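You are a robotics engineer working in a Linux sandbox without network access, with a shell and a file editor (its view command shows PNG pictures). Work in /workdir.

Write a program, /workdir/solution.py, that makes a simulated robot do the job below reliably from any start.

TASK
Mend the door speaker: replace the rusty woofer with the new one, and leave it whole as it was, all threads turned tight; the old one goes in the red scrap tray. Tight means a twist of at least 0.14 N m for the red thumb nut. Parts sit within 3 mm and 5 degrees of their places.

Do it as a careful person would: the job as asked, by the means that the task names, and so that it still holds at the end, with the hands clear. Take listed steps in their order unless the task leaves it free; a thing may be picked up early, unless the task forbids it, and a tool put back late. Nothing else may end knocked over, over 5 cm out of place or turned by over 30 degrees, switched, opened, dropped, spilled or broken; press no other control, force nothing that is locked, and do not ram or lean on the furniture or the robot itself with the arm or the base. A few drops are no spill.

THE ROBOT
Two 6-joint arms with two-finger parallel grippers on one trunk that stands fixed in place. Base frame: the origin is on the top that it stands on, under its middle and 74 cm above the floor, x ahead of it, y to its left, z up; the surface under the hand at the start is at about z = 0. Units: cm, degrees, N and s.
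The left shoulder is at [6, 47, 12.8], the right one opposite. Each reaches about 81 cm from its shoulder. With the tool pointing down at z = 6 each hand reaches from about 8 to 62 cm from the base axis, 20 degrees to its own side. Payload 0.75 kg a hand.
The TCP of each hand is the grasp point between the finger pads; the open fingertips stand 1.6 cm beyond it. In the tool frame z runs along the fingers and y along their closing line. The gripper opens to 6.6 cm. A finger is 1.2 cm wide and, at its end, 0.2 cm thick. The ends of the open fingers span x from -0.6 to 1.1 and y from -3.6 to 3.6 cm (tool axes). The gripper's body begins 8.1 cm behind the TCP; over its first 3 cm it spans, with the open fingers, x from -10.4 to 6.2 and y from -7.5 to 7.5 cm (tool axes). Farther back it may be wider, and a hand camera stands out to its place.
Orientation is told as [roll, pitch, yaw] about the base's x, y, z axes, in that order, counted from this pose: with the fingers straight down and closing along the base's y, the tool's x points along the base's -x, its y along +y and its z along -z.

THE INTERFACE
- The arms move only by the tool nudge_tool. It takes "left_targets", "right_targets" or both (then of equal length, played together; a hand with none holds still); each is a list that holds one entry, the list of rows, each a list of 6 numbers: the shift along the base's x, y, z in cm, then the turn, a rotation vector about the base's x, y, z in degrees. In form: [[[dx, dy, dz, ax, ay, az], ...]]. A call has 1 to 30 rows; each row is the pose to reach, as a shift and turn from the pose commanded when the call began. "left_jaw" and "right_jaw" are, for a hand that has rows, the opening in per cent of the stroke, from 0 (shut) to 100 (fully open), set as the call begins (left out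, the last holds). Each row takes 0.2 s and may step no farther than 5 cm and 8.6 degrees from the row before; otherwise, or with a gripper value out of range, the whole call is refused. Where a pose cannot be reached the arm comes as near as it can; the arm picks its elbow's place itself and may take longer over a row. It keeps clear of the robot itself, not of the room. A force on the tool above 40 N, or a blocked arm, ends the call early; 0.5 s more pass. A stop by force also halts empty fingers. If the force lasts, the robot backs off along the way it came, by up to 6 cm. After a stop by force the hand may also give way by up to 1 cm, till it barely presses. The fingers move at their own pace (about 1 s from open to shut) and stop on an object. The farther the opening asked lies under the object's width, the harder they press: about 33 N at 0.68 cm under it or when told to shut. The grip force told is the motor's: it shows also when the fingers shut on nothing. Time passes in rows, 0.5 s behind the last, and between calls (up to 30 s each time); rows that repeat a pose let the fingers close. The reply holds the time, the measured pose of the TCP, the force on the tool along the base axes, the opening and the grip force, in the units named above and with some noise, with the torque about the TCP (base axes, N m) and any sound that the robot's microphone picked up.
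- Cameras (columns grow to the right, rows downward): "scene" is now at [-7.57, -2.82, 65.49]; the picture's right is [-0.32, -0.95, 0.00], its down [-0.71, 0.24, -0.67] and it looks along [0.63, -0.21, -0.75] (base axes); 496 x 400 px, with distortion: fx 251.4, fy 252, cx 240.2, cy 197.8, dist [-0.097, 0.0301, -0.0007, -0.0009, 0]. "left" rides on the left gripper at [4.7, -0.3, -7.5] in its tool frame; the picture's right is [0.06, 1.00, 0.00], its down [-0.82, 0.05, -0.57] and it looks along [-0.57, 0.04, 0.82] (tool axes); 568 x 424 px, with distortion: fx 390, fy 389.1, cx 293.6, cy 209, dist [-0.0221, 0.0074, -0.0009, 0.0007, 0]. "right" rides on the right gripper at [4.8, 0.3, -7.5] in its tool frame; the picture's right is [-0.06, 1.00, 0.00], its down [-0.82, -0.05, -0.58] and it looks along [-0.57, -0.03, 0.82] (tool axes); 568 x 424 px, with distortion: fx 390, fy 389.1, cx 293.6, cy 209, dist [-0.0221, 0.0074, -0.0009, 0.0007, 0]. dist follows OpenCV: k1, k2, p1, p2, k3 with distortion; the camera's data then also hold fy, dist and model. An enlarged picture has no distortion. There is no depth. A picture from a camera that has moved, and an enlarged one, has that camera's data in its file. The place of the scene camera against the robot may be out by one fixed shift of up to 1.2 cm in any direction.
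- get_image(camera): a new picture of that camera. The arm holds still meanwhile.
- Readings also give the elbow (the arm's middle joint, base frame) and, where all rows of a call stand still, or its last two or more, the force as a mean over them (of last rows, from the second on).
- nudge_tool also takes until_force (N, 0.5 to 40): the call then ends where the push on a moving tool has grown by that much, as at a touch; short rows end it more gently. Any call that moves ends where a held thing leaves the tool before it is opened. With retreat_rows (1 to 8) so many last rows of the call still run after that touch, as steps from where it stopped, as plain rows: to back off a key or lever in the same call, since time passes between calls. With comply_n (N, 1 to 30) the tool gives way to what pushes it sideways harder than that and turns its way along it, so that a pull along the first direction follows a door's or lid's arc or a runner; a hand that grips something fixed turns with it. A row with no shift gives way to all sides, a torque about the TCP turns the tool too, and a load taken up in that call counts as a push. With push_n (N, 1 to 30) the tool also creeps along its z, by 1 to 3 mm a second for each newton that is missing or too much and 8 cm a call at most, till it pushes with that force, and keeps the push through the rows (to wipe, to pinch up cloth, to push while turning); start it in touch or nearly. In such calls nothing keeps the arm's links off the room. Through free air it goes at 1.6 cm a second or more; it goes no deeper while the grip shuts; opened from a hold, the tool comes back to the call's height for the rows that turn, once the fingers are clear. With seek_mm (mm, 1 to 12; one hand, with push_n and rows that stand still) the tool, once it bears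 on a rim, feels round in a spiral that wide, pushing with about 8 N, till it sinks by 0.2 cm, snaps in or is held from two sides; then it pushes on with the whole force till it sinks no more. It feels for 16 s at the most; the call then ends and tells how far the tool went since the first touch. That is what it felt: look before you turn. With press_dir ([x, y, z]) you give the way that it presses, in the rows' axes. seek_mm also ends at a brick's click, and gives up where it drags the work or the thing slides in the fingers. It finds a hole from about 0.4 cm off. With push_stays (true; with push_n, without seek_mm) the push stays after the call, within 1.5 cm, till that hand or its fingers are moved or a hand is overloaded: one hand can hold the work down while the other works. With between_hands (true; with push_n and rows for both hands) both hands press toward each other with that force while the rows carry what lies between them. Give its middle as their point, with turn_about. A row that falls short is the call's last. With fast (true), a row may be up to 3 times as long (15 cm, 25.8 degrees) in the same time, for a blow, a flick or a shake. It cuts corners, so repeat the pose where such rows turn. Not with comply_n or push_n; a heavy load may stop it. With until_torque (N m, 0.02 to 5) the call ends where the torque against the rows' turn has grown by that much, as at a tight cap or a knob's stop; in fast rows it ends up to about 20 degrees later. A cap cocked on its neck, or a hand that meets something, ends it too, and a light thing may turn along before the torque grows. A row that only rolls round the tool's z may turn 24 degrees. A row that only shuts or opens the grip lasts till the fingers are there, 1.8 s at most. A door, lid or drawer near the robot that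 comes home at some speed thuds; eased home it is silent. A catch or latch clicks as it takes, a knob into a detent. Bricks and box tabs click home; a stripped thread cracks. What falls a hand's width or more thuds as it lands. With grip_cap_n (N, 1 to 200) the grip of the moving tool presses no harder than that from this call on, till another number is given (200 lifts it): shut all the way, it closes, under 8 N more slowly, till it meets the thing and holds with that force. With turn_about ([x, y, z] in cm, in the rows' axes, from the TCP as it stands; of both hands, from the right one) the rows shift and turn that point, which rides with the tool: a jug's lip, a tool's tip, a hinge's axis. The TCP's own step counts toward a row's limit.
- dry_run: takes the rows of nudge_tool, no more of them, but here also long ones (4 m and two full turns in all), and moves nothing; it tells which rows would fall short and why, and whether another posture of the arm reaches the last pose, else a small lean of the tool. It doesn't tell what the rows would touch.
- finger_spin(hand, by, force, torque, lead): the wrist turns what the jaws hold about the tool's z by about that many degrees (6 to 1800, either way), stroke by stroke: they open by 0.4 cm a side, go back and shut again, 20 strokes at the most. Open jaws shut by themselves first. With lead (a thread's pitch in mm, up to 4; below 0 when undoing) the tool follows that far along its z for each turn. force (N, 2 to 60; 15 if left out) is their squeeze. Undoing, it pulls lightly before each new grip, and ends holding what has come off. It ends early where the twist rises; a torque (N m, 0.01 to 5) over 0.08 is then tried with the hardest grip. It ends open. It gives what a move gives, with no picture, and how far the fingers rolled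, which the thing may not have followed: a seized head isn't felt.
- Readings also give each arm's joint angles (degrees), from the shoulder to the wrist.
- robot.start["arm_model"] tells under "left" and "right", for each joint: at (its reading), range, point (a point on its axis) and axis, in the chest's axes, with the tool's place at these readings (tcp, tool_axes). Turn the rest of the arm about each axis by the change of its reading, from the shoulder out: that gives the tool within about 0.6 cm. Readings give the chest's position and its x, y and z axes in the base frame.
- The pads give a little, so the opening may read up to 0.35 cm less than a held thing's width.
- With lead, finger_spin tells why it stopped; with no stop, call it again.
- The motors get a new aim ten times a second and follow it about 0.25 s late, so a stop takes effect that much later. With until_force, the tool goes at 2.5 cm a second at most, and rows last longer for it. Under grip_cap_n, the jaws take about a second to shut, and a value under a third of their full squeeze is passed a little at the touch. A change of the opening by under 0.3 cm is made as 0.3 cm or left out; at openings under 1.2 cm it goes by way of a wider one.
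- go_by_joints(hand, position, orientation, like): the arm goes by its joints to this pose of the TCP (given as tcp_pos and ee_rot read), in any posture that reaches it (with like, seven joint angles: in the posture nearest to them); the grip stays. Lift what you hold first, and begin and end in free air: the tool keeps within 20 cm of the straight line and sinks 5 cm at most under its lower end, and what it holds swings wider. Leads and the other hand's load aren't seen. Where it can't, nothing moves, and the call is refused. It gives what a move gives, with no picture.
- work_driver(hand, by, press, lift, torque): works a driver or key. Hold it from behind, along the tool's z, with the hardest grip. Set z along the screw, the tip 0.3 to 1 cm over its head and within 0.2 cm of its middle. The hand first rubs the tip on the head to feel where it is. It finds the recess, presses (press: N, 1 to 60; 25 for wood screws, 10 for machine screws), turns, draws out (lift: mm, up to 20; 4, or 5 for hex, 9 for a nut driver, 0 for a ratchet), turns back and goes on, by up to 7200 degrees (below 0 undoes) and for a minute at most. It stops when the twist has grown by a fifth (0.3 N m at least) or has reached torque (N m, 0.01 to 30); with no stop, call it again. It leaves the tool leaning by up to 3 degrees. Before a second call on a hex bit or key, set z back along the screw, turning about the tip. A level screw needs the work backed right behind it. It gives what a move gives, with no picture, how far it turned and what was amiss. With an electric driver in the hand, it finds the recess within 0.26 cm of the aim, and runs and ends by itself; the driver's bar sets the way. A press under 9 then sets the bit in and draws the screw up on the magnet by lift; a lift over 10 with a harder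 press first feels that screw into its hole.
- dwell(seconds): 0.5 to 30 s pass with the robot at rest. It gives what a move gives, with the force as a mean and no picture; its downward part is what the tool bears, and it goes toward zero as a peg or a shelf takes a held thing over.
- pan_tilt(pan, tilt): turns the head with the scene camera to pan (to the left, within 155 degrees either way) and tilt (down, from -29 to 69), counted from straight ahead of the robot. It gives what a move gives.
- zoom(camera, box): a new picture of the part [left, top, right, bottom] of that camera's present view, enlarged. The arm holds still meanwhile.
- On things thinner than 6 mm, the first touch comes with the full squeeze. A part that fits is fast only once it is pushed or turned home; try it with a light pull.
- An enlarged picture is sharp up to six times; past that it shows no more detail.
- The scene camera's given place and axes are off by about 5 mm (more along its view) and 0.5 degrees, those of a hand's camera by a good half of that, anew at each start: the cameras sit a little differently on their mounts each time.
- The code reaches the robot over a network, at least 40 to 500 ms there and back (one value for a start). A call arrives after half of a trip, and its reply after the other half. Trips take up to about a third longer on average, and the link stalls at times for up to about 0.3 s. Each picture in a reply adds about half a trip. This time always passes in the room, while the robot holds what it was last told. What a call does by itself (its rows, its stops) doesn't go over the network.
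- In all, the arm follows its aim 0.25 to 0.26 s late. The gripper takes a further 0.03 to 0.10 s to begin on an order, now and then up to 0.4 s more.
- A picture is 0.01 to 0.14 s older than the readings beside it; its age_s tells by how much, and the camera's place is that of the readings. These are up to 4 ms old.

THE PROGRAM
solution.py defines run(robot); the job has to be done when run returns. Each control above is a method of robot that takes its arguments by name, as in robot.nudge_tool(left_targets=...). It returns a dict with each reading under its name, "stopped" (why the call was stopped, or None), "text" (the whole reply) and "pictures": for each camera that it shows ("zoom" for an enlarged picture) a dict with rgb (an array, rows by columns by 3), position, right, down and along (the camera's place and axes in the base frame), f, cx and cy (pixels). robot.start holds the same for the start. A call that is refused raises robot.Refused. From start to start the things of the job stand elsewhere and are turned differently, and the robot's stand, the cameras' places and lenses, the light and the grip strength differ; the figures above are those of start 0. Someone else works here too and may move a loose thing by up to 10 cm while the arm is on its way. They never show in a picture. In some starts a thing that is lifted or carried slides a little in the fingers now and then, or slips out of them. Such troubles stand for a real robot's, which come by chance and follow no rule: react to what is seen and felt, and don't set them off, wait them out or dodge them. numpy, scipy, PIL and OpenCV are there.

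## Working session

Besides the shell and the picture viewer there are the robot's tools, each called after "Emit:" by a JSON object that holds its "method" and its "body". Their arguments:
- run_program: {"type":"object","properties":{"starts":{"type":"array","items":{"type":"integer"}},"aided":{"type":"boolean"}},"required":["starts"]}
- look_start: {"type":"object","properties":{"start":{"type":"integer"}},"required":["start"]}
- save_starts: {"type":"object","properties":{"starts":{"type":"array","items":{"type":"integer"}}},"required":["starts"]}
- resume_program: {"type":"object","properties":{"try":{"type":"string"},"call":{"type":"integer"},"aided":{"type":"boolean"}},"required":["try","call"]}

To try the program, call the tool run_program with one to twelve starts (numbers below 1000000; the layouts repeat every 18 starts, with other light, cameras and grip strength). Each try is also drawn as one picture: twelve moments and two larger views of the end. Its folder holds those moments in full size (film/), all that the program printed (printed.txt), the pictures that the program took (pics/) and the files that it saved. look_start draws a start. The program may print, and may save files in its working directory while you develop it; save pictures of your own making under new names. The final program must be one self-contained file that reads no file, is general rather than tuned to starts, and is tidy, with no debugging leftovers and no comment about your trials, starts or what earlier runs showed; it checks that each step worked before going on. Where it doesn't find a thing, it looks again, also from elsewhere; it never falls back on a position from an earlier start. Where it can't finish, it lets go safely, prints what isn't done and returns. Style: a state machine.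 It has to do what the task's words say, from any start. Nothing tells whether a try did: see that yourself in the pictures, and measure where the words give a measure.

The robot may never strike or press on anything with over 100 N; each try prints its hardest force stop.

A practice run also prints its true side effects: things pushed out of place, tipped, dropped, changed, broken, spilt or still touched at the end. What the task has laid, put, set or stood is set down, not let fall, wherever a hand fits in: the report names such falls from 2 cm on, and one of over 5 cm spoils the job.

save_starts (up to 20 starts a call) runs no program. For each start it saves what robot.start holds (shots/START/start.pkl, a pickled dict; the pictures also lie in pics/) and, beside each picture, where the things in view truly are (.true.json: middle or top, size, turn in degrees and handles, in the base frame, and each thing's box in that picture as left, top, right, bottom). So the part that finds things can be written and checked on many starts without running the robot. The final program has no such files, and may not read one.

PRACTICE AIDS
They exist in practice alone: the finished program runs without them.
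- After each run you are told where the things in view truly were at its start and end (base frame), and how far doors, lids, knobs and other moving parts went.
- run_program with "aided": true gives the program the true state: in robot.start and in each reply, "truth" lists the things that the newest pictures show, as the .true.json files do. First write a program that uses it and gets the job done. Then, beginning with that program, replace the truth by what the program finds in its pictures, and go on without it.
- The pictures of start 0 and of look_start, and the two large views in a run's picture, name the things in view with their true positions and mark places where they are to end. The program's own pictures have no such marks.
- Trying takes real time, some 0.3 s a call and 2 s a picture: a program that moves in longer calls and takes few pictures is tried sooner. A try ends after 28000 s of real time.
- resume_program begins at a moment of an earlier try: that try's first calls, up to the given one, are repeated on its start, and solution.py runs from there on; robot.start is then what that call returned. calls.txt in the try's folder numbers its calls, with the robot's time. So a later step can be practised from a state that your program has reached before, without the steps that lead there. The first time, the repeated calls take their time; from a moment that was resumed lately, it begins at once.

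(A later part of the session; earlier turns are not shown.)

```bash
cd /workdir; cat src/f_job.py
```

```text
# ---------------------------------------------------------------- handling

NUTS = ('right nut', 'left nut')
SEATS = {'cover': flat(0, 0, BAFFLE_TOP),
         'rusty woofer': flat(0, 0, BAFFLE_TOP),
         'new woofer': flat(0, 0, BAFFLE_TOP),
         'right nut': flat(STUD, 0, BAFFLE_TOP + FLANGE),
         'left nut': flat(-STUD, 0, BAFFLE_TOP + FLANGE)}
NUDGED = lying(0.6, 4)
UNEVEN = np.array([0, 0, 0.25, 0.3, 0.3, 0])
TAKEN = np.array([0.15, 0.15, 0.12, 1.5, 1.5, 1.5])
SLIPPED = np.array([0.4, 0.4, 0.4, 6, 6, 4])
LIFTED = np.array([0.4, 0.4, 0.3, 1, 2, 2])
PATCHES = np.array([(x, y, 0) for x in (14, 28, 42) for y in range(-42, 29, 14)])
TIGHT = 0.24              # N m, well over the 0.14 asked for, as the reading is rough
WRIST = 165               # the last joint's swing to either side

Grip = namedtuple('Grip', 'height yaw opening width')


def grip_for(name):
    """The TCP's height and turn on a thing, the opening to come with, and the width then held."""
    if name == 'cover':
        return Grip(7.9, 0, 4.0, 1.35)
    return Grip(2.5, 0, 3.2, 2.05) if name in NUTS else Grip(4.4, 90, 6.6, 5.4)


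class Lost(Trouble):
    """A thing is not where it was believed to be."""

    def __init__(self, name):
        super().__init__(f'the {name} is not where it was')
        self.name = name


class Handling:
    """Looking at, taking, carrying and setting down the things of the job."""

    def __init__(self, robot):
        self.robot = robot
        self.left, self.right = Arm(robot, 'left'), Arm(robot, 'right')
        self.world = Belief(robot, {'left': self.left, 'right': self.right})
        self.pose, self.where = self.world.pose, self.world.where
        self.tight, self.missing, self.view = set(), None, None

    def held(self, arm):
        return next((name for name in self.world.known() if self.world.parent[name] == arm.hand), None)

    def latched(self):
        """Whether the cover is fast on the baffle: it pops as it comes off, and snaps as it goes home."""
        return 'pop' not in self.right.heard.rpartition('snap')[2]

    def dropped(self, arm):
        """The thing that has just slipped out of a hand, if any."""
        name = self.held(arm)
        if name and (arm.width < grip_for(name).width - 0.9 or arm.squeeze < 5):
            self.world.hand_over(name, None, SLIPPED)
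            return name
        return None

    def check_hold(self, arm):
        name = self.dropped(arm)
        if name:
            raise Lost(name)

    def go(self, arm, goal, **options):
        arm.move(goal, **options)
        self.check_hold(arm)

    def hop(self, arm, goal, **options):
        """Goes over what lies on the way, no higher than needed."""
        world, here, load = self.world, arm.tool(), self.held(arm)
        way, q, change = goal[:3, 3] - here[:3, 3], arm.q + arm.offsets, arm.change_for(goal)
        if norm(way[:2]) > 1.5 or np.abs(change[3:]).max() > 25:
            steps = np.linspace(0, 1, 31)
            poses = [frame(here[:3, 3] + t * way, arm.chain(q + t * change)[0][:3, :3]) for t in steps]
            if norm(way[:2]) > 15 and arm.joints_for(poses[15]) is None:
                self.hop(arm, arm.within_reach(poses[15]), **options)
                return self.hop(arm, goal, **options)
            body = put(inv(here), world.corners(load)) if load else np.c_[disc(4.5, n=12), np.full(12, FINGERTIP)]
            swept = np.vstack([body @ T[:3, :3].T for T in poses[::5]])
            spots, tops = np.array([T[:3, 3] for T in poses]), np.zeros(len(steps))
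            for name in set(world.known()) - {load}:
                near = world.distance(name, spots, rim(swept)) < 1.5
                tops[near] = np.maximum(tops[near], world.corners(name)[:, 2].max())
            needed = np.maximum(tops - swept[:, 2].min() + (1.3 if load else 2.0), spots[:, 2])
            for i in crest(needed):
                if needed[i] > spots[i, 2] + 0.3:
                    self.go(arm, arm.within_reach(raised(poses[i], needed[i] - spots[i, 2])), **options)
        return self.go(arm, goal, **options)

    def retire(self, arm):
        """Takes an arm aside, where it hides nothing and is out of the other's way."""
        x, y, z = arm.shoulder
        aside = flat(x + 21, y - 5 * np.sign(y), z + 16) @ DOWN
        if arm.q[2] < arm.STRETCHED:
            arm.fold(aside)
        elif norm(gap(aside, arm.tool())[:3]) > 4:
            self.hop(arm, aside)

    def far(self, name):
        """Whether a thing is beyond the right hand's upright reach, and nearer to the left."""
        right, left = (norm((self.where(name) - arm.shoulder)[:2]) for arm in (self.right, self.left))
        return right > max(58, left)

    def vantage(self, arm, point, yaw, height):
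        """An upright tool pose, within reach, from which the hand's camera looks at the point."""
        goal = flat(*point, yaw) @ flat(4.75 - 0.6 * (height + 7.5), 0, height) @ DOWN
        outward = unit(point[:2] - arm.shoulder[:2])
        goal[:2, 3] += outward * max(22 - (goal[:2, 3] - arm.shoulder[:2]) @ outward, 0)
        return arm.within_reach(goal, 12, 30)

    def close_up(self, name, margin=5):
        return self.world.picture('scene', self.where(name), SIZES[name] + margin)

    def look(self, arm, name, *also):
        """True if a thing shows to the hand's camera or, as the hand may shade what it holds, to the head's."""
        world, load = self.world, self.held(arm)
        self.view = world.picture(arm.side)
        shows = [world.see(self.view, thing, SLIPPED if thing == load else NUDGED) for thing in (name, *also)]
        return shows[0] or name == load and world.see(self.close_up(name), name)

    def verify(self, arm, name, *also):
        if not self.look(arm, name, *also):
            raise Lost(name)

    def glance(self):
        """Keeps track of the big loose things, which someone else may move."""
        world, view = self.world, self.world.picture('scene')
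        for name in ('baffle', 'tray', 'cover', 'new woofer', 'rusty woofer'):
            if world.parent[name] is None and world.glimpse(view, name, NUDGED) is None:
                near = self.close_up(name, 16)
                if world.glimpse(near, name, NUDGED) is None:
                    world.search(near, name, self.where(name), 11)

    def find(self, name, near, radius, fallen=False):
        """Looks for a thing round a point, then patch by patch nearby, from the head and from a hand."""
        world, away = self.world, norm((PATCHES - near)[:, :2], axis=1)
        patches = [(PATCHES[i], 10) for i in away.argsort() if away[i] < radius + 12]
        for spot, reach in ((near, radius), *patches):
            if world.search(world.picture('scene', spot, reach + SIZES[name]), name, spot, reach, fallen):
                return
            self.clear()
            arm = self.right if spot[1] < 5 else self.left
            self.hop(arm, self.vantage(arm, (*spot[:2], 2), self.bearing(arm, spot), 22), jaw=6.6)
            found = world.search(world.picture(arm.side), name, spot, 10, fallen)
            self.retire(arm)
            if found:
                return
        raise Trouble(f'the {name} is not to be seen')

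    def free_spot(self, name, yaw, near, arms):
        """The pose nearest to a point where a thing stands level and clear of all else, within the arms' reach."""
        world, board = self.world, self.pose('board')
        outline = rim(put(flat(0, 0, 0, yaw), CORNERS[name]))
        spots = np.array([(x, y, 0.0) for x in np.arange(6, board[0, 3] + 6, 0.5) for y in np.arange(-45, 30, 0.5)])
        on_board = world.distance('board', (spots[:, None, :2] + outline).reshape(-1, 2)).reshape(len(spots), -1)
        on_board = on_board.max(1) < -0.4
        free = on_board | (world.distance('board', spots, outline) > 1.0)
        for other in set(world.known()) - {name, 'board'}:
            free &= world.distance(other, spots, outline) > 1.8
        for foot, radius in ((np.zeros(3), 7), (self.left.shoulder, 12), (self.right.shoulder, 12)):
            free &= outside((disc(radius, *foot[:2])[:, None] - outline).reshape(-1, 2), spots) > 0
        cost = 0.3 * norm(spots[:, :2] - near[:2], axis=1)
        for arm in arms:
            reach = norm(spots[:, :2] - arm.shoulder[:2], axis=1)
            free &= (reach > 27) & (reach < 57)
            cost += (reach - 50).clip(0) ** 2 / 4
        if not free.any():
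            raise Trouble(f'there is no room for the {name}')
        best = np.where(free, cost, np.inf).argmin()
        return flat(*spots[best, :2], board[2, 3] + BOARD_TOP * on_board[best], yaw)

    @staticmethod
    def bearing(arm, point):
        """The yaw of an upright hand over a point with its last joint at zero."""
        return np.degrees(np.arctan2(point[1] - arm.shoulder[1], point[0] - arm.shoulder[0]))

    def grip_on(self, arm, name, wrist=0):
        """The tool's pose in a thing's frame, with the last joint near wrist; it leans where it must."""
        grip, pose = grip_for(name), self.pose(name)
        off = self.bearing(arm, pose[:3, 3]) - wrist - yaw_of(pose) - grip.yaw
        square = off if name in NUTS else 180 * round(off / 180)
        for lean in (0, 15, -15, 30, -30):
            yaw = off if lean and 'woofer' in name else square
            tool = flat(0, 0, grip.height, grip.yaw + yaw) @ frame(R=turn((0, -lean, 0))) @ DOWN
            if all(arm.joints_for(pose @ raised(tool, height), 4) is not None for height in (0, 5)):
                return tool
        raise Trouble(f'the {name} is out of reach')

    def reach_for(self, arm, name, grip, *also):
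        """Brings the open fingers round a thing, looking at it on the way down."""
        def above(height):
            return self.pose(name) @ raised(grip, height)

        self.hop(arm, above(5), jaw=grip_for(name).opening)
        for height, lower in ((5, 2.65), (2.65, 0.25)):
            self.verify(arm, self.world.parent[name] or name, *also)
            if norm(gap(above(height), arm.tool())[:2]) > 0.35:
                arm.settle(above(height), 0.2, 3)
            arm.move(above(lower), speed=5)
        arm.settle(above(0), 0.08)

    def pinch(self, arm, name):
        grip = grip_for(name)
        if abs(arm.jaws(0) - grip.width) > 0.4:
            arm.jaws(grip.opening)
            self.go(arm, raised(arm.tool(), 5))
            raise Lost(self.world.parent[name] or name)

    def grasp(self, arm, name):
        """Shuts the fingers; the thing rides with the hand from then on."""
        self.pinch(arm, name)
        self.world.hand_over(name, arm.hand, TAKEN)

    def take(self, arm, name, lift, *also, wrist=0):
        """Picks a thing up, unless the hand has it already, and looks how it sits in the fingers."""
        if self.held(arm) != name:
            self.reach_for(arm, name, self.grip_on(arm, name, wrist), *also)
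            self.grasp(arm, name)
            self.go(arm, raised(arm.tool(), lift), speed=3)
        self.glance()
        self.verify(arm, name, *also)

    def bring(self, arm, pose):
        """The tool's pose that puts what it holds at this pose."""
        return pose @ inv(self.world.rest[self.held(arm)])

    def release(self, arm, pose, parent=None):
        """Opens the fingers on a thing that stands level near this pose, and draws the hand up."""
        name = self.held(arm)
        here = self.pose(name)
        self.world.place(name, None, flat(*here[:2, 3], pose[2, 3], yaw_of(here)), lying(0.3, 2))
        if parent:
            self.world.hand_over(name, parent, lying(0.2, 1.5))
        elif name not in NUTS:
            self.world.loosen(name, UNEVEN)
        arm.relax()
        arm.jaws(min(arm.width + 0.5, 6.6))
        arm.jaws(grip_for(name).opening)
        self.go(arm, raised(arm.tool(), 4.5), speed=6)

    def carry(self, arm, pose):
        """Takes what the hand holds to this pose; a nut that stays on the baffle goes straight, to stay low."""
        goal = self.bring(arm, pose)
        near = self.held(arm) in NUTS and norm(gap(goal, arm.tool())[:2]) < 6
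        (self.go if near else self.hop)(arm, goal, speed=8)

    def set_down(self, arm, pose, ground='board', parent=None):
        """Carries what the hand holds to a free spot and stands it there."""
        name = self.held(arm)
        self.carry(arm, raised(pose, 1.8 if name in NUTS else 1.3))
        self.verify(arm, name, ground)
        self.go(arm, self.bring(arm, raised(pose, 0.3)), speed=3)
        self.go(arm, self.bring(arm, raised(pose, -0.2)), speed=2)
        self.release(arm, pose, parent)
        self.verify(arm, name)

    def unload(self, arm):
        """Stands what a hand holds on the nearest free spot, without looking."""
        name = self.held(arm)
        spot = self.free_spot(name, yaw_of(self.pose(name)), self.where(name), (arm,))
        self.carry(arm, raised(spot, 1.3))
        self.go(arm, self.bring(arm, raised(spot, -0.2)), speed=2)
        self.release(arm, spot)

    def clear(self):
        """Empties both hands and takes them aside."""
        for arm in (self.right, self.left):
            if self.held(arm):
                self.unload(arm)
            self.retire(arm)

    def with_baffle(self, name):
        """A picture of a held thing and the baffle together; the cover hides that from the hand."""
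        if name == 'cover':
            self.view = self.close_up('baffle')
            self.world.see(self.view, name)
        return self.view

    def gained(self, name):
        """How far a held thing shows above its seat, even if the baffle has come along with it."""
        if not self.look(self.right, name):
            return 0
        baffle = self.world.glimpse(self.with_baffle(name), 'baffle', LIFTED)
        return 0 if baffle is None else (inv(baffle @ SEATS[name]) @ self.pose(name))[2, 3]

    def put_back(self, name, low):
        """Lowers a thing that has not come off the baffle, and lets go of it."""
        self.right.move(low, speed=2)
        self.release(self.right, self.seat_of(name), 'baffle')
        raise Trouble(f'the {name} does not come off')

    def seat_of(self, name):
        """Where a thing belongs on the baffle; a nut keeps its turn."""
        seat = self.pose('baffle') @ SEATS[name]
        return seat @ flat(0, 0, 0, yaw_of(inv(seat) @ self.pose(name))) if name in NUTS else seat

    def height(self, name):
        return (inv(self.seat_of(name)) @ self.pose(name))[2, 3]

    def over(self, name, height):
        """The right hand's pose that holds a thing so high over its seat."""
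        return self.bring(self.right, raised(self.seat_of(name), height))

    def tap(self, name, tip):
        """Lowers a held thing towards its seat; True if it gets past what stands so high over that."""
        right = self.right
        right.settle(right.swung(self.over(name, tip), 0.35), 0.05, 4)
        right.sink(self.height(name) - tip + 0.45)
        if self.height(name) < tip - 0.05:
            right.sink(self.height(name) - tip + 0.8)
        return self.height(name) < tip - 0.3

    def compare(self, name):
        self.verify(self.right, name)
        view = self.with_baffle(name)
        self.world.loosen('baffle', lying(0.05, 0.3))
        if not self.world.see(view, 'baffle', NUDGED):
            raise Lost('baffle')

    def lower_onto(self, name, tip, tries=12):
        """Lines a held thing up with its seat; True if it gets past the studs or lip, which stand so high over that."""
        self.carry(self.right, raised(self.seat_of(name), tip + 0.8))
        for _ in range(tries):
            self.go(self.right, self.over(name, tip + 0.5), speed=2)
            self.compare(name)
            if self.tap(name, tip):
                self.compare(name)
                if self.height(name) < tip - 0.3 and tilt_of(inv(self.seat_of(name)) @ self.pose(name)) < 3:
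                    return True
        return False

    def centre(self, nut, within):
        """Brings the open fingers round a nut as they are turned; True if they are about there."""
        right = self.right
        goal = flat(*put(self.pose(nut), (0, 0, grip_for(nut).height)), yaw_of(right.tool() @ DOWN)) @ DOWN
        right.settle(goal, within, 6)
        return norm(gap(goal, right.tool())[:3] * (1, 1, 0.4)) < within + 0.1

    def regrip(self, nut, wrist):
        """Takes a nut on its stud anew, with the last joint at this angle."""
        right = self.right
        right.jaws(grip_for(nut).opening)
        if self.centre(nut, 0.2):
            right.roll(wrist - right.q[5])
            self.world.loosen('baffle', lying(0.05, 0.3))
            self.verify(right, 'baffle')
            if self.centre(nut, 0.1):
                return self.pinch(right, nut)
        raise Trouble(f'the fingers do not get round the {nut}')

    def advance(self, nut, angle):
        height = np.clip(self.height(nut) - angle / 360 * PITCH, 0, THREAD)
        self.world.place(nut, 'baffle', raised(SEATS[nut], height), (0.02, 0.02, 0.1, 0, 0, 0))

    def screw(self, nut, wrist, **options):
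        """Turns the gripped nut until the last joint is at this angle; True if the twist stops it sooner."""
        right, before = self.right, self.right.q[5]
        through = right.roll(wrist - before, (before - wrist) / 360 * PITCH, **options)
        self.advance(nut, right.q[5] - before)
        return not through

    def draw_tight(self, nut, friction):
        """Turns the gripped nut on by steps; True once the twist, less the wrist's friction, is high enough."""
        right, twists = self.right, [0, 0]
        right.relax()
        while right.q[5] < WRIST:
            step = 3 if max(twists[-2:]) > 0.08 else 15
            right.follow([right.command @ flat(0, 0, 0, step)])
            self.advance(nut, step)
            twists.append(right.torque - friction)
            if np.mean(twists[-3:]) > TIGHT:
                return True
        return False


def crest(heights):
    """The indices at which a string, drawn taut over the heights, bends; with both ends."""
    bends = [0]
    while bends[-1] < len(heights) - 1:
        i = bends[-1]
        slopes = (heights[i + 1:] - heights[i]) / np.arange(1, len(heights) - i)
        bends.append(i + 1 + np.flatnonzero(slopes > slopes.max() - 1e-3)[-1])
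    return bends
```

```bash
cd /workdir; cat src/g_job.py
```

```text
# ---------------------------------------------------------------- the job

class Job(Handling):
    """The states. Each does one step, checks it and names the next."""

    def survey(self):
        world = self.world
        self.retire(self.left)
        self.retire(self.right)
        self.find('board', np.array([33, -10, 0]), 22)
        world.see(self.close_up('board', 9), 'board')
        world.place('baffle', None, self.pose('board'), FIRM)
        world.place('cover', 'baffle', SEATS['cover'], FIRM)
        for name in ('baffle', 'tray', 'new woofer'):
            self.find(name, self.where('board'), 38)
        world.see(self.close_up('baffle'), 'baffle', NUDGED)
        world.search(self.close_up('new woofer'), 'new woofer', self.where('new woofer'), 1.3)
        for name in ('rusty woofer', *NUTS):
            world.place(name, 'baffle', SEATS[name], FIRM)
        return 'calibrate'

    def calibrate(self):
        """Learns from the fingers where each hand's camera sits, and from the speaker how each arm is off."""
        world = self.world
        for arm, shift, stops in ((self.right, 0, ((0, 24), (60, 20), (-60, 18))),
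                                  (self.left, -8, ((-75, 24), (-30, 18)))):
            for opening in (3.6, 6.6):
                arm.jaws(opening)
                world.see(world.picture(arm.side), arm.hand)
            aligned = False
            for yaw, height in stops:
                self.hop(arm, self.vantage(arm, put(self.pose('baffle'), (shift, 0, 4)), yaw, height))
                view = world.picture(arm.side)
                aligned = aligned or world.align(view)
                for name in ('baffle', 'board', 'new woofer') if aligned else ():
                    world.see(view, name)
            if not aligned:
                raise Trouble(f'the {arm.side} hand does not see the speaker')
            if arm is self.right:
                self.retire(arm)
        return 'decide'

    def decide(self):
        """Names the next step from what sits where."""
        world, held = self.world, self.held(self.right)
        self.glance()
        on = {name for name in SEATS if world.parent[name] == 'baffle'}
        if 'new woofer' in on:
            for nut in NUTS:
                if nut not in self.tight:
                    return 'tighten' if nut in on else 'start_nut'
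            return 'inspect' if 'cover' in on else 'close'
        if held in NUTS:
            return 'park_nut'
        if self.held(self.left) or not held and self.far('new woofer'):
            return 'fetch'
        if 'cover' in on:
            return 'uncover'
        if held == 'cover' or tilt_of(self.pose('cover')) > 2.5 or world.distance('baffle', self.where('cover')) < 8:
            return 'park_cover'
        if on & set(NUTS):
            return 'undo'
        return 'seat' if world.parent['rusty woofer'] == 'tray' else 'scrap'

    def fetch(self):
        """The left hand takes the new woofer round the speaker, keeping low, to where the right one reaches it."""
        left, name = self.left, 'new woofer'
        self.retire(self.right)
        self.take(left, name, 1.5, 'board')
        yaw = yaw_of(self.pose(name)) - yaw_of(left.tool() @ DOWN)
        spot = self.free_spot(name, yaw, put(self.pose('baffle'), (-15, 0, 0)), (left, self.right))
        self.carry(left, flat(spot[0, 3], max(spot[1, 3], self.where(name)[1]), self.where(name)[2], yaw))
        self.set_down(left, spot)
        if self.world.parent['cover'] != 'baffle':
            self.retire(left)
        return 'decide'

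    def ledge(self):
        """The left hand's pose with its shut fingertips on the baffle's left ledge, leaning outwards."""
        return self.pose('baffle') @ frame((-9.9, 0, BAFFLE_TOP + 0.2), turn((0, -30, 0)) @ turn((0, 0, 180))) \
            @ DOWN @ flat(-0.38, 0, -FINGERTIP)

    def uncover(self):
        """The left hand holds the baffle down while the right one pulls the cover off."""
        world, left, right = self.world, self.left, self.right
        self.hop(left, self.ledge() @ flat(0, 0, -14), jaw=6.6)
        left.move(self.ledge() @ flat(0, 0, -4))
        self.verify(left, 'baffle')
        left.move(self.ledge() @ flat(0, 0, -1.5), jaw=0, speed=5, rest=4)
        left.settle(self.ledge() @ flat(0, 0, -1.2), 0.1)
        self.reach_for(right, 'cover', flat(-1.0, 0, grip_for('cover').height) @ DOWN)
        left.move(raised(self.ledge(), 0.3), speed=3)
        left.press(20, 13, push_stays=True)
        low = right.tool()
        try:
            self.grasp(right, 'cover')
            for _ in range(6):
                right.follow([raised(right.command, z) for z in (0.4, 0.8, 1.2, 1.2)])
                self.check_hold(right)
                if right.tool()[2, 3] > low[2, 3] + 1.2:
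                    break
        finally:
            left.ease()
        left.move(self.ledge() @ flat(0, 0, -10), speed=8)
        if self.gained('cover') < LIP:
            self.put_back('cover', low)
        world.see(self.view, 'baffle', NUDGED)
        right.heard += 'pop'                # it is seen to be off, even if that went unheard
        self.retire(left)
        return 'park_cover'

    def park_cover(self):
        right, baffle = self.right, self.pose('baffle')
        self.take(right, 'cover', 1.5)
        spot = self.free_spot('cover', yaw_of(baffle), put(baffle, (8, 0, 0)), (right,))
        if right.joints_for(self.bring(right, spot), 5) is None:
            spot = spot @ flat(0, 0, 0, 180)
        self.set_down(right, spot)
        return 'decide'

    def undo(self):
        """Unscrews a nut stroke by stroke, until it can be lifted off its stud."""
        world, right = self.world, self.right
        nut = next(nut for nut in NUTS if world.parent[nut] == 'baffle')
        self.reach_for(right, nut, self.grip_on(right, nut, 150))
        for stroke in range(14):
            self.regrip(nut, WRIST)
            self.screw(nut, -WRIST)
            if stroke < 7 or stroke % 2 == 0:
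                continue
            low, rest = right.tool(), world.rest[nut]
            world.hand_over(nut, right.hand, TAKEN)
            self.go(right, raised(low, 0.6), speed=2)
            if self.gained(nut) > THREAD + 0.25:
                self.go(right, raised(right.tool(), 0.8), speed=2)
                return 'park_nut'
            right.move(low, speed=2)
            world.place(nut, 'baffle', rest, FIRM)
        raise Trouble(f'the {nut} does not come off')

    def park_nut(self):
        """Stands the nut in a corner of the baffle that neither woofer is carried over."""
        nut = self.held(self.right)
        spot = put(self.pose('baffle'), (*SEATS[nut][0, 3] * np.array([1, -0.69]), BAFFLE_TOP))
        self.set_down(self.right, flat(*spot, yaw_of(self.pose(nut)) - 15), 'baffle')
        return 'decide'

    def scrap(self):
        right, name = self.right, 'rusty woofer'
        seated = self.world.parent[name] == 'baffle'
        self.take(right, name, 2.2)
        if seated and self.gained(name) < 1.2:
            self.put_back(name, raised(right.tool(), -2.2))
        middle = flat(0, 0, TRAY_FLOOR, yaw_of(inv(self.pose('tray')) @ self.pose(name)))
        self.carry(right, raised(self.pose('tray') @ middle, 3.6))
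        self.verify(right, 'tray', name)
        self.set_down(right, self.pose('tray') @ middle, 'tray', 'tray')
        return 'decide'

    def seat(self):
        """Puts the new woofer over the studs, with its label the way up that the leaflet shows."""
        world, right, name = self.world, self.right, 'new woofer'
        self.take(right, name, 1.2, 'board')
        if tilt_of(DOWN @ world.rest[name]) > 12:
            self.unload(right)
            return 'decide'
        if not world.label_upright(self.view):
            world.place(name, right.hand, world.rest[name] @ flat(0, 0, 0, 180), TAKEN)
        if not self.lower_onto(name, STUD_TOP - BAFFLE_TOP):
            raise Trouble('the new woofer does not go over the studs')
        self.go(right, self.over(name, 0.2), speed=1.5)
        right.sink(self.height(name) + 0.25)
        self.compare(name)
        if self.height(name) > 0.25:
            raise Trouble('the new woofer does not go down on the baffle')
        self.release(right, self.seat_of(name), 'baffle')
        self.verify(right, 'baffle')
        return 'decide'

    def start_nut(self):
        """Sets a nut on its stud and gives it the first turn."""
        nut = next(nut for nut in NUTS if nut not in self.tight)
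        self.take(self.right, nut, 2.0, 'baffle', wrist=-150)
        if not self.lower_onto(nut, STUD_TOP - BAFFLE_TOP - FLANGE):
            raise Trouble(f'the {nut} does not go onto its stud')
        self.world.place(nut, 'baffle', raised(SEATS[nut], THREAD), FIRM)
        self.screw(nut, WRIST, until_torque=0.2)
        return 'tighten'

    def tighten(self):
        """Runs a nut down stroke by stroke until it bears, and draws it tight."""
        right, nut = self.right, next(nut for nut in NUTS if nut not in self.tight)
        if norm(gap(self.pose(nut), right.tool())[:3]) > 3.5:
            self.reach_for(right, nut, self.grip_on(right, nut, -150))
        running, bearing = [], False
        for _ in range(12):
            self.regrip(nut, -WRIST)
            if not bearing and self.height(nut) > 0.11:
                bearing = self.screw(nut, WRIST, until_torque=0.2)
                running.append(right.torque)
            elif self.draw_tight(nut, np.clip(np.median(running + [0.07]), 0.02, 0.12)):
                break
        else:
            raise Trouble(f'the {nut} does not get tight')
        right.relax()
        right.jaws(grip_for(nut).opening)
        self.go(right, raised(right.tool(), 3), speed=6)
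        self.verify(right, 'baffle')
        seen = self.world.glimpse(self.view, nut, (0.03, 0.03, 0.4, 0, 0, 0))
        if seen is not None and (inv(self.seat_of(nut)) @ seen)[2, 3] > 0.25:
            self.world.place(nut, 'baffle', inv(self.pose('baffle')) @ seen, FIRM)
            raise Trouble(f'the {nut} stands off the woofer')
        self.tight.add(nut)
        return 'decide'

    def close(self):
        """Sets the cover over the lip and presses it until it is heard to snap home."""
        right, name = self.right, 'cover'
        self.take(right, name, 1.5)
        for _ in range(4):
            self.lower_onto(name, LIP, 3)
            right.press(30, 12)
            right.ease()
            if self.latched():
                self.release(right, self.seat_of(name), 'baffle')
                return 'decide'
        self.release(right, self.seat_of(name))
        raise Trouble('the cover does not snap home')

    def inspect(self):
        """With both hands clear, sees the speaker with its cover on, and the tray with the rusty woofer in it."""
        self.clear()
        for name in ('baffle', 'tray'):
            if not self.world.see(self.close_up(name), name, NUDGED):
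                self.find(name, self.where(name), 11)
        return 'done'

    def draw_back(self):
        """Lets go of what is fast or has slipped, and lifts the hands off what they touch."""
        if self.latched() and 'cover' in self.world.rest:
            self.world.place('cover', 'baffle', SEATS['cover'], FIRM)
            self.missing = 'baffle' if self.missing == 'cover' else self.missing
        for arm in (self.right, self.left):
            self.missing = self.dropped(arm) or self.missing
            if self.held(arm):
                self.go(arm, arm.within_reach(raised(arm.tool(), 1.0)), speed=3)
            elif arm.tool()[2, 3] < 20:
                arm.relax()
                arm.jaws(arm.width + 1.2)
                arm.move(arm.within_reach(raised(arm.tool(), 4)), speed=5)

    def recover(self):
        """After a setback: draws back, and finds what has gone missing."""
        self.draw_back()
        for arm in (self.right, self.left):
            if self.missing and self.missing == self.held(arm):
                self.world.loosen(self.missing, 2 * SLIPPED)
                if self.look(arm, self.missing):
                    self.missing = None
                else:
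                    self.unload(arm)
            if not self.held(arm):
                self.retire(arm)
        if self.missing:
            self.find(self.missing, self.where(self.missing), 12, fallen=self.missing in SEATS)
            if self.missing in SEATS and self.missing not in NUTS:
                self.world.loosen(self.missing, SLIPPED)
        self.missing = None
        return 'decide'

    def give_up(self):
        """Stands down what the hands hold, takes them clear and tells what is left to do."""
        for step in (self.draw_back, self.clear) * 2:
            with suppress(Trouble, self.robot.Refused):
                step()
        parent = self.world.parent
        mended = parent.get('new woofer') == 'baffle'
        steps = {'rusty woofer in the tray': parent.get('rusty woofer') == 'tray',
                 'new woofer on the baffle': mended,
                 **{f'{nut} tight': nut in self.tight for nut in NUTS},
                 'cover back on': mended and self.latched()}
        print('Not done:', ', '.join(step for step, done in steps.items() if not done) or 'the last check')

    def work(self, state='survey'):
        setbacks = Counter()
        while state != 'done':
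            try:
                state = getattr(self, state)()
            except (Trouble, self.robot.Refused) as trouble:
                print(f'Setback in {state}: {trouble}')
                setbacks[state] += 1
                if setbacks[state] > 6:
                    return self.give_up()
                self.missing = getattr(trouble, 'name', self.missing)
                state = 'survey' if state in ('survey', 'calibrate') else 'recover'
        return print('The speaker is mended.')


def run(robot):
    Job(robot).work()
```

```bash
cd /workdir; cat src/a_geometry.py src/b_shapes.py src/c_vision.py
```

```text
"""Mend the door speaker.

Cover off, thumb nuts off, rusty woofer into the tray, new woofer onto the studs,
nuts on and tight, cover back on.  The parts are found by laying edge models over the
pictures; one Kalman filter holds their poses together with the errors of the cameras
and of the arms' joints.  Lengths are in cm, angles in degrees.
"""
from collections import Counter, namedtuple
from contextlib import suppress

import cv2
import numpy as np
from numpy.linalg import inv, norm, solve
from scipy.spatial import ConvexHull
from scipy.spatial.transform import Rotation


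# ---------------------------------------------------------------- poses

def turn(vector):
    return cv2.Rodrigues(np.radians(np.array(vector, float)))[0]


def turn_of(R):
    return Rotation.from_matrix(R).as_rotvec(degrees=True)


def frame(position=(0, 0, 0), R=np.eye(3)):
    T = np.eye(4)
    T[:3, :3], T[:3, 3] = R, position
    return T


def flat(x, y, z, yaw=0):
    return frame((x, y, z), turn((0, 0, yaw)))


def aimed(start, end):
    return frame(start, Rotation.align_vectors([end - start], [(0, 0, 1)])[0].as_matrix())


def yaw_of(T):
    return np.degrees(np.arctan2(T[1, 0], T[0, 0]))


def tilt_of(T):
    return np.degrees(np.arccos(np.clip(T[2, 2], -1, 1)))


def raised(T, height):
    return flat(0, 0, height) @ T


def twist(change):
    return frame(change[:3], turn(change[3:]))


def gap(goal, T):
    """Shift and turn from T to goal, along the axes that both are given in."""
    return np.r_[goal[:3, 3] - T[:3, 3], turn_of(goal[:3, :3] @ T[:3, :3].T)]


def put(T, points):
    return np.asarray(points) @ T[:3, :3].T + T[:3, 3]


def unit(v):
    return v / np.maximum(norm(v, axis=-1, keepdims=True), 1e-9)


def adjoint(T):
    """Carries a small shift and turn from the frame T into the frame that T is given in."""
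    R = T[:3, :3]
    return np.block([[R, np.radians(np.cross(T[:3, 3], R.T).T)], [0 * R, R]])


DOWN = frame(R=np.diag([-1.0, 1.0, -1.0]))


# ---------------------------------------------------------------- shapes

def box(length, width, x=0, y=0):
    return np.array([[1, -1], [1, 1], [-1, 1], [-1, -1]]) * (length / 2, width / 2) + (x, y)


def disc(radius, x=0, y=0, n=40):
    t = np.arange(n) * 2 * np.pi / n
    return np.c_[np.cos(t), np.sin(t)] * radius * (1 + (np.pi / n) ** 2 / 3) + (x, y)


# How the tone changes on crossing an edge outwards: weights on the steps in
# brightness and in redness, and on their sizes where the sign is unknown.
PLAIN = (0, 0, 0, 0)
DARK = (1.3, 0, 0, 0)
SHADE = (-2, 0, 0, 0)
FOLD = (0, 0, 3, 2)
SPOT = (3, 0, 0, 0)
WOOD = (-0.7, -1.7, 0, 0)
RED = (0, -2, 0, 0)
KNOB = (0, -2.5, 0.6, 0)
BRASS = (0.5, 0, 1.2, 2)
RUBBER = (0.7, 1.8, 0, 0)
GREY = (0, 0, 0.5, 3.5)
COOL = (0, 2.2, 0, 0)
STEEL = (0.8, 0, 0.3, 3.5)
RUST = (0.5, 0, 0.7, 2.5)
RUSTY_CAP = (-0.5, 0, 0.7, 2.5)
HOLE = (0, 0, 1.5, 3)


class Solid:
    """A convex prism or frustum, with sample points along the edges that can be seen."""

    def __init__(self, low, z0, z1, outline=PLAIN, crease=PLAIN, high=None, spacing=0.3, hollow=False):
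        A = np.c_[low, np.full(len(low), z0)]
        B = np.c_[low if high is None else high, np.full(len(low), z1)]
        side, up = unit(np.cross(np.roll(A, -1, 0) - A, B - A)), np.array([0, 0, 1.0])
        self.corners = np.vstack([A, B])
        self.normals = np.vstack([side, up, -up])
        self.levels = np.r_[(side * A).sum(1), z0 if hollow else z1, -z0]
        rows = []
        for i in range(len(A) if any(outline + crease) else 0):
            j = (i + 1) % len(A)
            for a, b, one, other, inner in ((B[i], B[j], up, side[i], crease),
                                            (A[i], A[j], -up, side[i], PLAIN),
                                            (A[i], B[i], side[i - 1], side[i], PLAIN)):
                n = round(norm(b - a) / spacing + 0.3)
                rows += [np.r_[a + (k + 0.5) / n * (b - a), unit(b - a), one, other, outline, inner]
                         for k in range(n)]
        self.samples = np.array(rows).reshape(-1, 20)

    def hides(self, eye, points):
        rate = (points - eye) @ self.normals.T
        t = (self.levels - 0.03 - self.normals @ eye) / np.where(rate == 0, 1e-9, rate)
        enter, leave = np.where(rate < 0, t, 0).max(1), np.where(rate >= 0, t, 1).min(1)
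        return (0 < enter) & (enter < leave.clip(None, 1))


BOTH = (1, -1)
STUD = 6.8                # from the baffle's middle
BAFFLE_TOP = 3.1
STUD_TOP = 4.5
LIP = 0.65                # the rim on the baffle that the cover goes over
FLANGE = 0.3
PITCH = 0.08
THREAD = 0.5              # how far a nut climbs before it is free
BOARD_TOP = 1.2
TRAY_FLOOR = 0.4
FINGERTIP = 1.6           # beyond the TCP


def woofer(flange, cap):
    return [Solid(disc(5.9, n=72), 0, FLANGE, flange),
            Solid(disc(5.0, n=20), FLANGE, 2.95, high=disc(2.2, n=20)),
            Solid(disc(2.75), 3.25, 4.7), cap,
            *(Solid(disc(0.95, k * STUD, n=24), 0, FLANGE, flange, spacing=0.14) for k in BOTH),
            *(Solid(box(0.8, 1.2, k * 5.9), -0.05, FLANGE + 0.05) for k in BOTH),
            *(Solid(disc(0.31, k * STUD, n=12), 0.299, 0.301, HOLE, spacing=0.15) for k in BOTH)]


def finger(k):
    blade = Solid(box(3.21, 1.546, 0.072, k * 1.159), -2.4, FINGERTIP, DARK,
                  high=box(1.0, 0.167, 0.383, k * 0.083), spacing=0.1)
    x, z = blade.samples[:, 0], blade.samples[:, 2]
    blade.samples = blade.samples[(z > -1) | ((x < 0) & (z > -2.39))]
    return [blade]


def finger_hull(k):
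    return [Solid(box(3.6, 2.4, 0.05, k * 1.0), -2.4, 1.7, high=box(1.25, 0.45, 0.38, k * 0.1)),
            Solid(box(5.2, 6, 0.2, k * 2.85), -8, -2.3, high=box(3.7, 6, 0, k * 2.85))]


NUT = [Solid(disc(1.093, n=32), 1.445, 2.353, KNOB, spacing=0.2),
       Solid(disc(1.006, n=32), 2.2, 2.487, KNOB, FOLD, spacing=0.2),
       Solid(disc(0.615, n=16), 0, 1.6, BRASS, spacing=0.2),
       Solid(disc(0.286, n=12), 2.486, 2.488, SPOT, spacing=0.15)]
SHAPES = {
    'board': [Solid(box(69.8, 27.8), BOARD_TOP - 0.02, BOARD_TOP, COOL, spacing=0.6)],
    'tray': [Solid(box(18.55, 18.55), 0, 2.62, RED, high=box(19, 19), spacing=0.5, hollow=True)]
            + [Solid(box(18.5, 0.4, 0, k * 9.05), 0, 2.6) for k in BOTH]
            + [Solid(box(0.4, 18.5, k * 9.05), 0, 2.6) for k in BOTH],
    'baffle': [Solid(box(21, 16), 1.5, BAFFLE_TOP, WOOD, SHADE)]
              + [Solid(box(2.4, 16, k * 9.3), 0, 1.5) for k in BOTH]
              + [Solid(disc(0.2, k * STUD, n=12), BAFFLE_TOP, STUD_TOP) for k in BOTH]
              + [Solid(box(17.43, 0.25, 0, k * 6.465), BAFFLE_TOP, BAFFLE_TOP + LIP, RUBBER) for k in BOTH]
              + [Solid(box(0.25, 13.18, k * 8.59), BAFFLE_TOP, BAFFLE_TOP + LIP, RUBBER) for k in BOTH],
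    'cover': [Solid(box(18.12, 13.9), 0, 5.8, GREY, SHADE), Solid(box(5.88, 1.33), 5.8, 7.47, DARK)],
    'rusty woofer': woofer(RUST, Solid(disc(2.58), 4.78, 4.8, RUSTY_CAP)),
    'new woofer': woofer(STEEL, Solid(disc(1.97), 4.83, 4.85, RUBBER, spacing=0.15)),
    'right nut': NUT,
    'left nut': NUT,
}
SMALL = ('rusty woofer', 'new woofer', 'right nut', 'left nut')
CORNERS = {name: np.vstack([solid.corners for solid in shape]) for name, shape in SHAPES.items()}
SIZES = {name: np.abs(corners[:, :2]).max() for name, corners in CORNERS.items()}
FINGERS = {k: finger(k) for k in BOTH}
FINGER_HULLS = {k: finger_hull(k) for k in BOTH}
WRIST_HULL = [Solid(box(12, 15), -24, -8.1)]
LINK_HULL = [Solid(disc(4.5, n=8), -4, 34)]


def rim(points):
    """The corners of the points' outline, seen from above."""
    return points[ConvexHull(points[:, :2]).vertices, :2]


def outside(outline, points):
    """How far the points lie outside a convex outline; negative inside."""
    sides = ConvexHull(outline).equations
    return (points[..., :2] @ sides[:, :2].T + sides[:, 2]).max(-1)


# ---------------------------------------------------------------- pictures

def tone(rgb):
    level = np.log(rgb + 8.0)
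    return np.stack([level.mean(-1), level[..., 0] - level[..., 1]], -1)


def likeness(change, step):
    """How well a change of tone across an edge matches the expected one; 1 is a clear edge."""
    return (np.concatenate([change, np.abs(change)], -1) * step).sum(-1).clip(0, 1)


def hidden(parts, points):
    out = np.zeros(len(points), bool)
    for shape, T in parts:
        back = inv(T)
        local = put(back, points)
        for solid in shape:
            out |= solid.hides(back[:3, 3], local)
    return out


RANDOM = np.random.default_rng(0)
Fit = namedtuple('Fit', 'change weight pull hits seen share')


class View:
    """One picture. Parts are given to it as (shape, pose in the camera)."""

    def __init__(self, camera, picture):
        self.camera = camera
        self.rgb = picture['rgb'].astype(np.float32)
        self.soft = cv2.GaussianBlur(self.rgb, (0, 0), 0.7)
        self.tones = {}
        self.size = np.array(self.rgb.shape[1::-1])
        axes = np.c_[picture['right'], picture['down'], picture['along']]
        self.told = frame(picture['position'], Rotation.from_matrix(axes).as_matrix())
        self.focal = np.array([picture['f'], picture.get('fy', picture['f'])])
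        self.centre = np.array([picture['cx'], picture['cy']])
        self.distortion = picture.get('dist', np.zeros(5))

    def pixel(self, points):
        depth = np.maximum(points[..., 2], 0.1)
        x, y = points[..., 0] / depth, points[..., 1] / depth
        k1, k2, p1, p2, _ = self.distortion
        r = np.minimum(x * x + y * y, 2.5)
        gain = 1 + k1 * r + k2 * r * r
        return self.centre + self.focal * np.stack([x * gain + 2 * p1 * x * y + p2 * (r + 2 * x * x),
                                                    y * gain + p1 * (r + 2 * y * y) + 2 * p2 * x * y], -1)

    def shows(self, points):
        uv = self.pixel(points)
        return (points[..., 2] > 2) & (uv > 3).all(-1) & (uv < self.size - 4).all(-1)

    @staticmethod
    def sample(image, uv):
        uv = uv.astype(np.float32)
        return cv2.remap(image, uv[..., 0], uv[..., 1], cv2.INTER_LINEAR, borderMode=cv2.BORDER_REPLICATE)

    def edges(self, parts, others):
        """Visible edge points of the parts, their outward normals in the picture, and their steps."""
        rows = []
        for shape, T in parts:
            S = np.vstack([solid.samples for solid in shape])
            axes = (S[:, 3:12].reshape(-1, 3) @ T[:3, :3].T).reshape(-1, 9)
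            rows.append(np.c_[put(T, S[:, :3]), axes, S[:, 12:]])
        points, along, one, other, outer, inner = np.split(np.vstack(rows), [3, 6, 9, 12, 16], 1)
        sight = unit(points)
        a, b = (one * sight).sum(1, keepdims=True), (other * sight).sum(1, keepdims=True)
        outline = (a < 0) != (b < 0)
        step = outer * outline + inner * ((a < -0.08) & (b < -0.08))
        out = np.cross(sight, along)
        out *= np.sign((out * (other + one * outline)).sum(1, keepdims=True))
        keep = np.flatnonzero(step.any(1) & self.shows(points))
        keep = keep[~hidden(parts + others, points[keep])]
        points, uv = points[keep], self.pixel(points[keep])
        normal = unit(self.pixel(points + 0.01 * along[keep]) - uv)[:, ::-1] * (1, -1)
        normal *= np.sign((normal * (self.pixel(points + 0.01 * out[keep]) - uv)).sum(1, keepdims=True))
        return points, normal, step[keep]

    def seek(self, points, normal, step, reach):
        """The likeliest edges along each normal: their offsets in pixels, and how good they are."""
        offsets = np.arange(-int(reach) - 3, int(reach) + 4.0)
        line = self.pixel(points)[:, None] + offsets[:, None] * normal[:, None]
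        aside = 1.2 * normal[:, None, ::-1] * (1, -1)
        line = sum(self.sample(self.soft, line + k * aside) for k in (-1, 0, 1)) / 3
        tones = tone(line)
        good = likeness(tones[:, 5:-1] - tones[:, 1:-5], step[:, None])
        slope = norm(line[:, 3:-1] - line[:, 1:-3], axis=2)
        a, b, c = slope[:, :-2], slope[:, 1:-1], slope[:, 2:]
        good *= (b >= a) & (b > c) & (good > 0.25)
        peak = offsets[3:-3] + np.clip(0.5 * (a - c) / np.minimum(a - 2 * b + c, -1e-6), -0.5, 0.5)
        best = np.argsort(-good * np.exp(-0.3 * (peak / reach) ** 2), axis=1)[:, :4]
        return np.take_along_axis(peak, best, 1), np.take_along_axis(good, best, 1)

    def fit(self, parts, others, cov):
        """The change of the first part's pose, with prior cov, that lays all parts on their edges."""
        lead, prior = parts[0][1], inv(cov + 1e-6 * np.eye(6))
        change, reach, last = np.zeros(6), None, 0
        while last < 2:
            pose = lead @ twist(change)
            points, normal, step = self.edges([(s, pose @ inv(lead) @ T) for s, T in parts], others)
            if len(points) < 12:
                return Fit(change, np.zeros((6, 6)), np.zeros(6), 0, len(points), 0)
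            local, uv = put(inv(pose), points), self.pixel(points)
            J = np.stack([((self.pixel(put(pose @ twist(e), local)) - uv) * normal).sum(1)
                          for e in 1e-3 * np.eye(6)], 1) / 1e-3
            reach = np.clip(reach / 2.4 if reach else 3 * np.sqrt((J @ cov * J).sum(1).mean()), 3, 70)
            last += reach == 3
            offsets, good = self.seek(points, normal, step, reach)
            more = hunt(J, offsets, good, change, prior, reach) if reach > 5 else np.zeros(6)
            for scale in (2.5, 1.8, 1.3, 1.0, 0.8, 0.7):
                miss = (J @ more)[:, None] - offsets
                trust = 0.3 * good / (1 + (miss / scale) ** 2) ** 2
                miss, trust = miss[np.arange(len(J)), trust.argmax(1)], trust.max(1)
                weight = J.T @ (J * trust[:, None])
                pull = weight @ (change + more) - J.T @ (trust * miss)
                more = solve(weight + prior, pull) - change
            change = change + more
        hits = int(((np.abs(miss) < 1.2) & (trust > 0)).sum())
        return Fit(change, weight, pull, hits, len(J), hits / len(J))

    def sweep(self, parts, shifts, spacing):
        """How much of the parts' outline shows, blurred, under each of the shifts."""
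        points, normal, step = (a[::len(a) // 90 + 1] for a in self.edges(parts, []))
        if len(points) < 12:
            return np.zeros(len(shifts))
        blur = max(0.8, round(0.35 * spacing * self.focal[0] / points[:, 2].mean(), 1))
        if blur not in self.tones:
            self.tones[blur] = tone(cv2.GaussianBlur(self.rgb, (0, 0), blur))
        tones = self.tones[blur]
        moved = points + shifts[:, None]
        uv = self.pixel(moved)
        change = self.sample(tones, uv + 1.8 * blur * normal) - self.sample(tones, uv - 1.8 * blur * normal)
        shown = self.shows(moved)
        return (likeness(change, step) * shown).sum(1) / np.maximum(shown.sum(1), 0.7 * len(points))


def hunt(J, offsets, good, change, prior, reach):
    """Random search, narrowing by steps, for the further change that lays most points on an edge."""
    some = RANDOM.permutation(len(J))[:250]
    J, offsets, good = (a[some].astype(np.float32) for a in (J, offsets, good))
    cov, centre = inv(prior + J.T @ J / len(J) / (reach / 2) ** 2), np.zeros(6)
    for width in np.geomspace(max(2, reach / 6), 1.3, 12, dtype=np.float32):
        tries = centre + RANDOM.standard_normal((300, 6)) @ np.linalg.cholesky(cov).T
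        tries[0] = centre
        miss = (tries.astype(np.float32) @ J.T)[:, None] - offsets.T
        score = (good.T / (1 + (miss / width) ** 2)).max(1).mean(1)
        score -= 0.002 * ((tries + change) @ prior * (tries + change)).sum(1)
        top = tries[np.argsort(-score)[:25]]
        cov, centre = 0.3 * cov + 0.7 * (top - centre).T @ (top - centre) / 25, top[:12].mean(0)
    return centre
```

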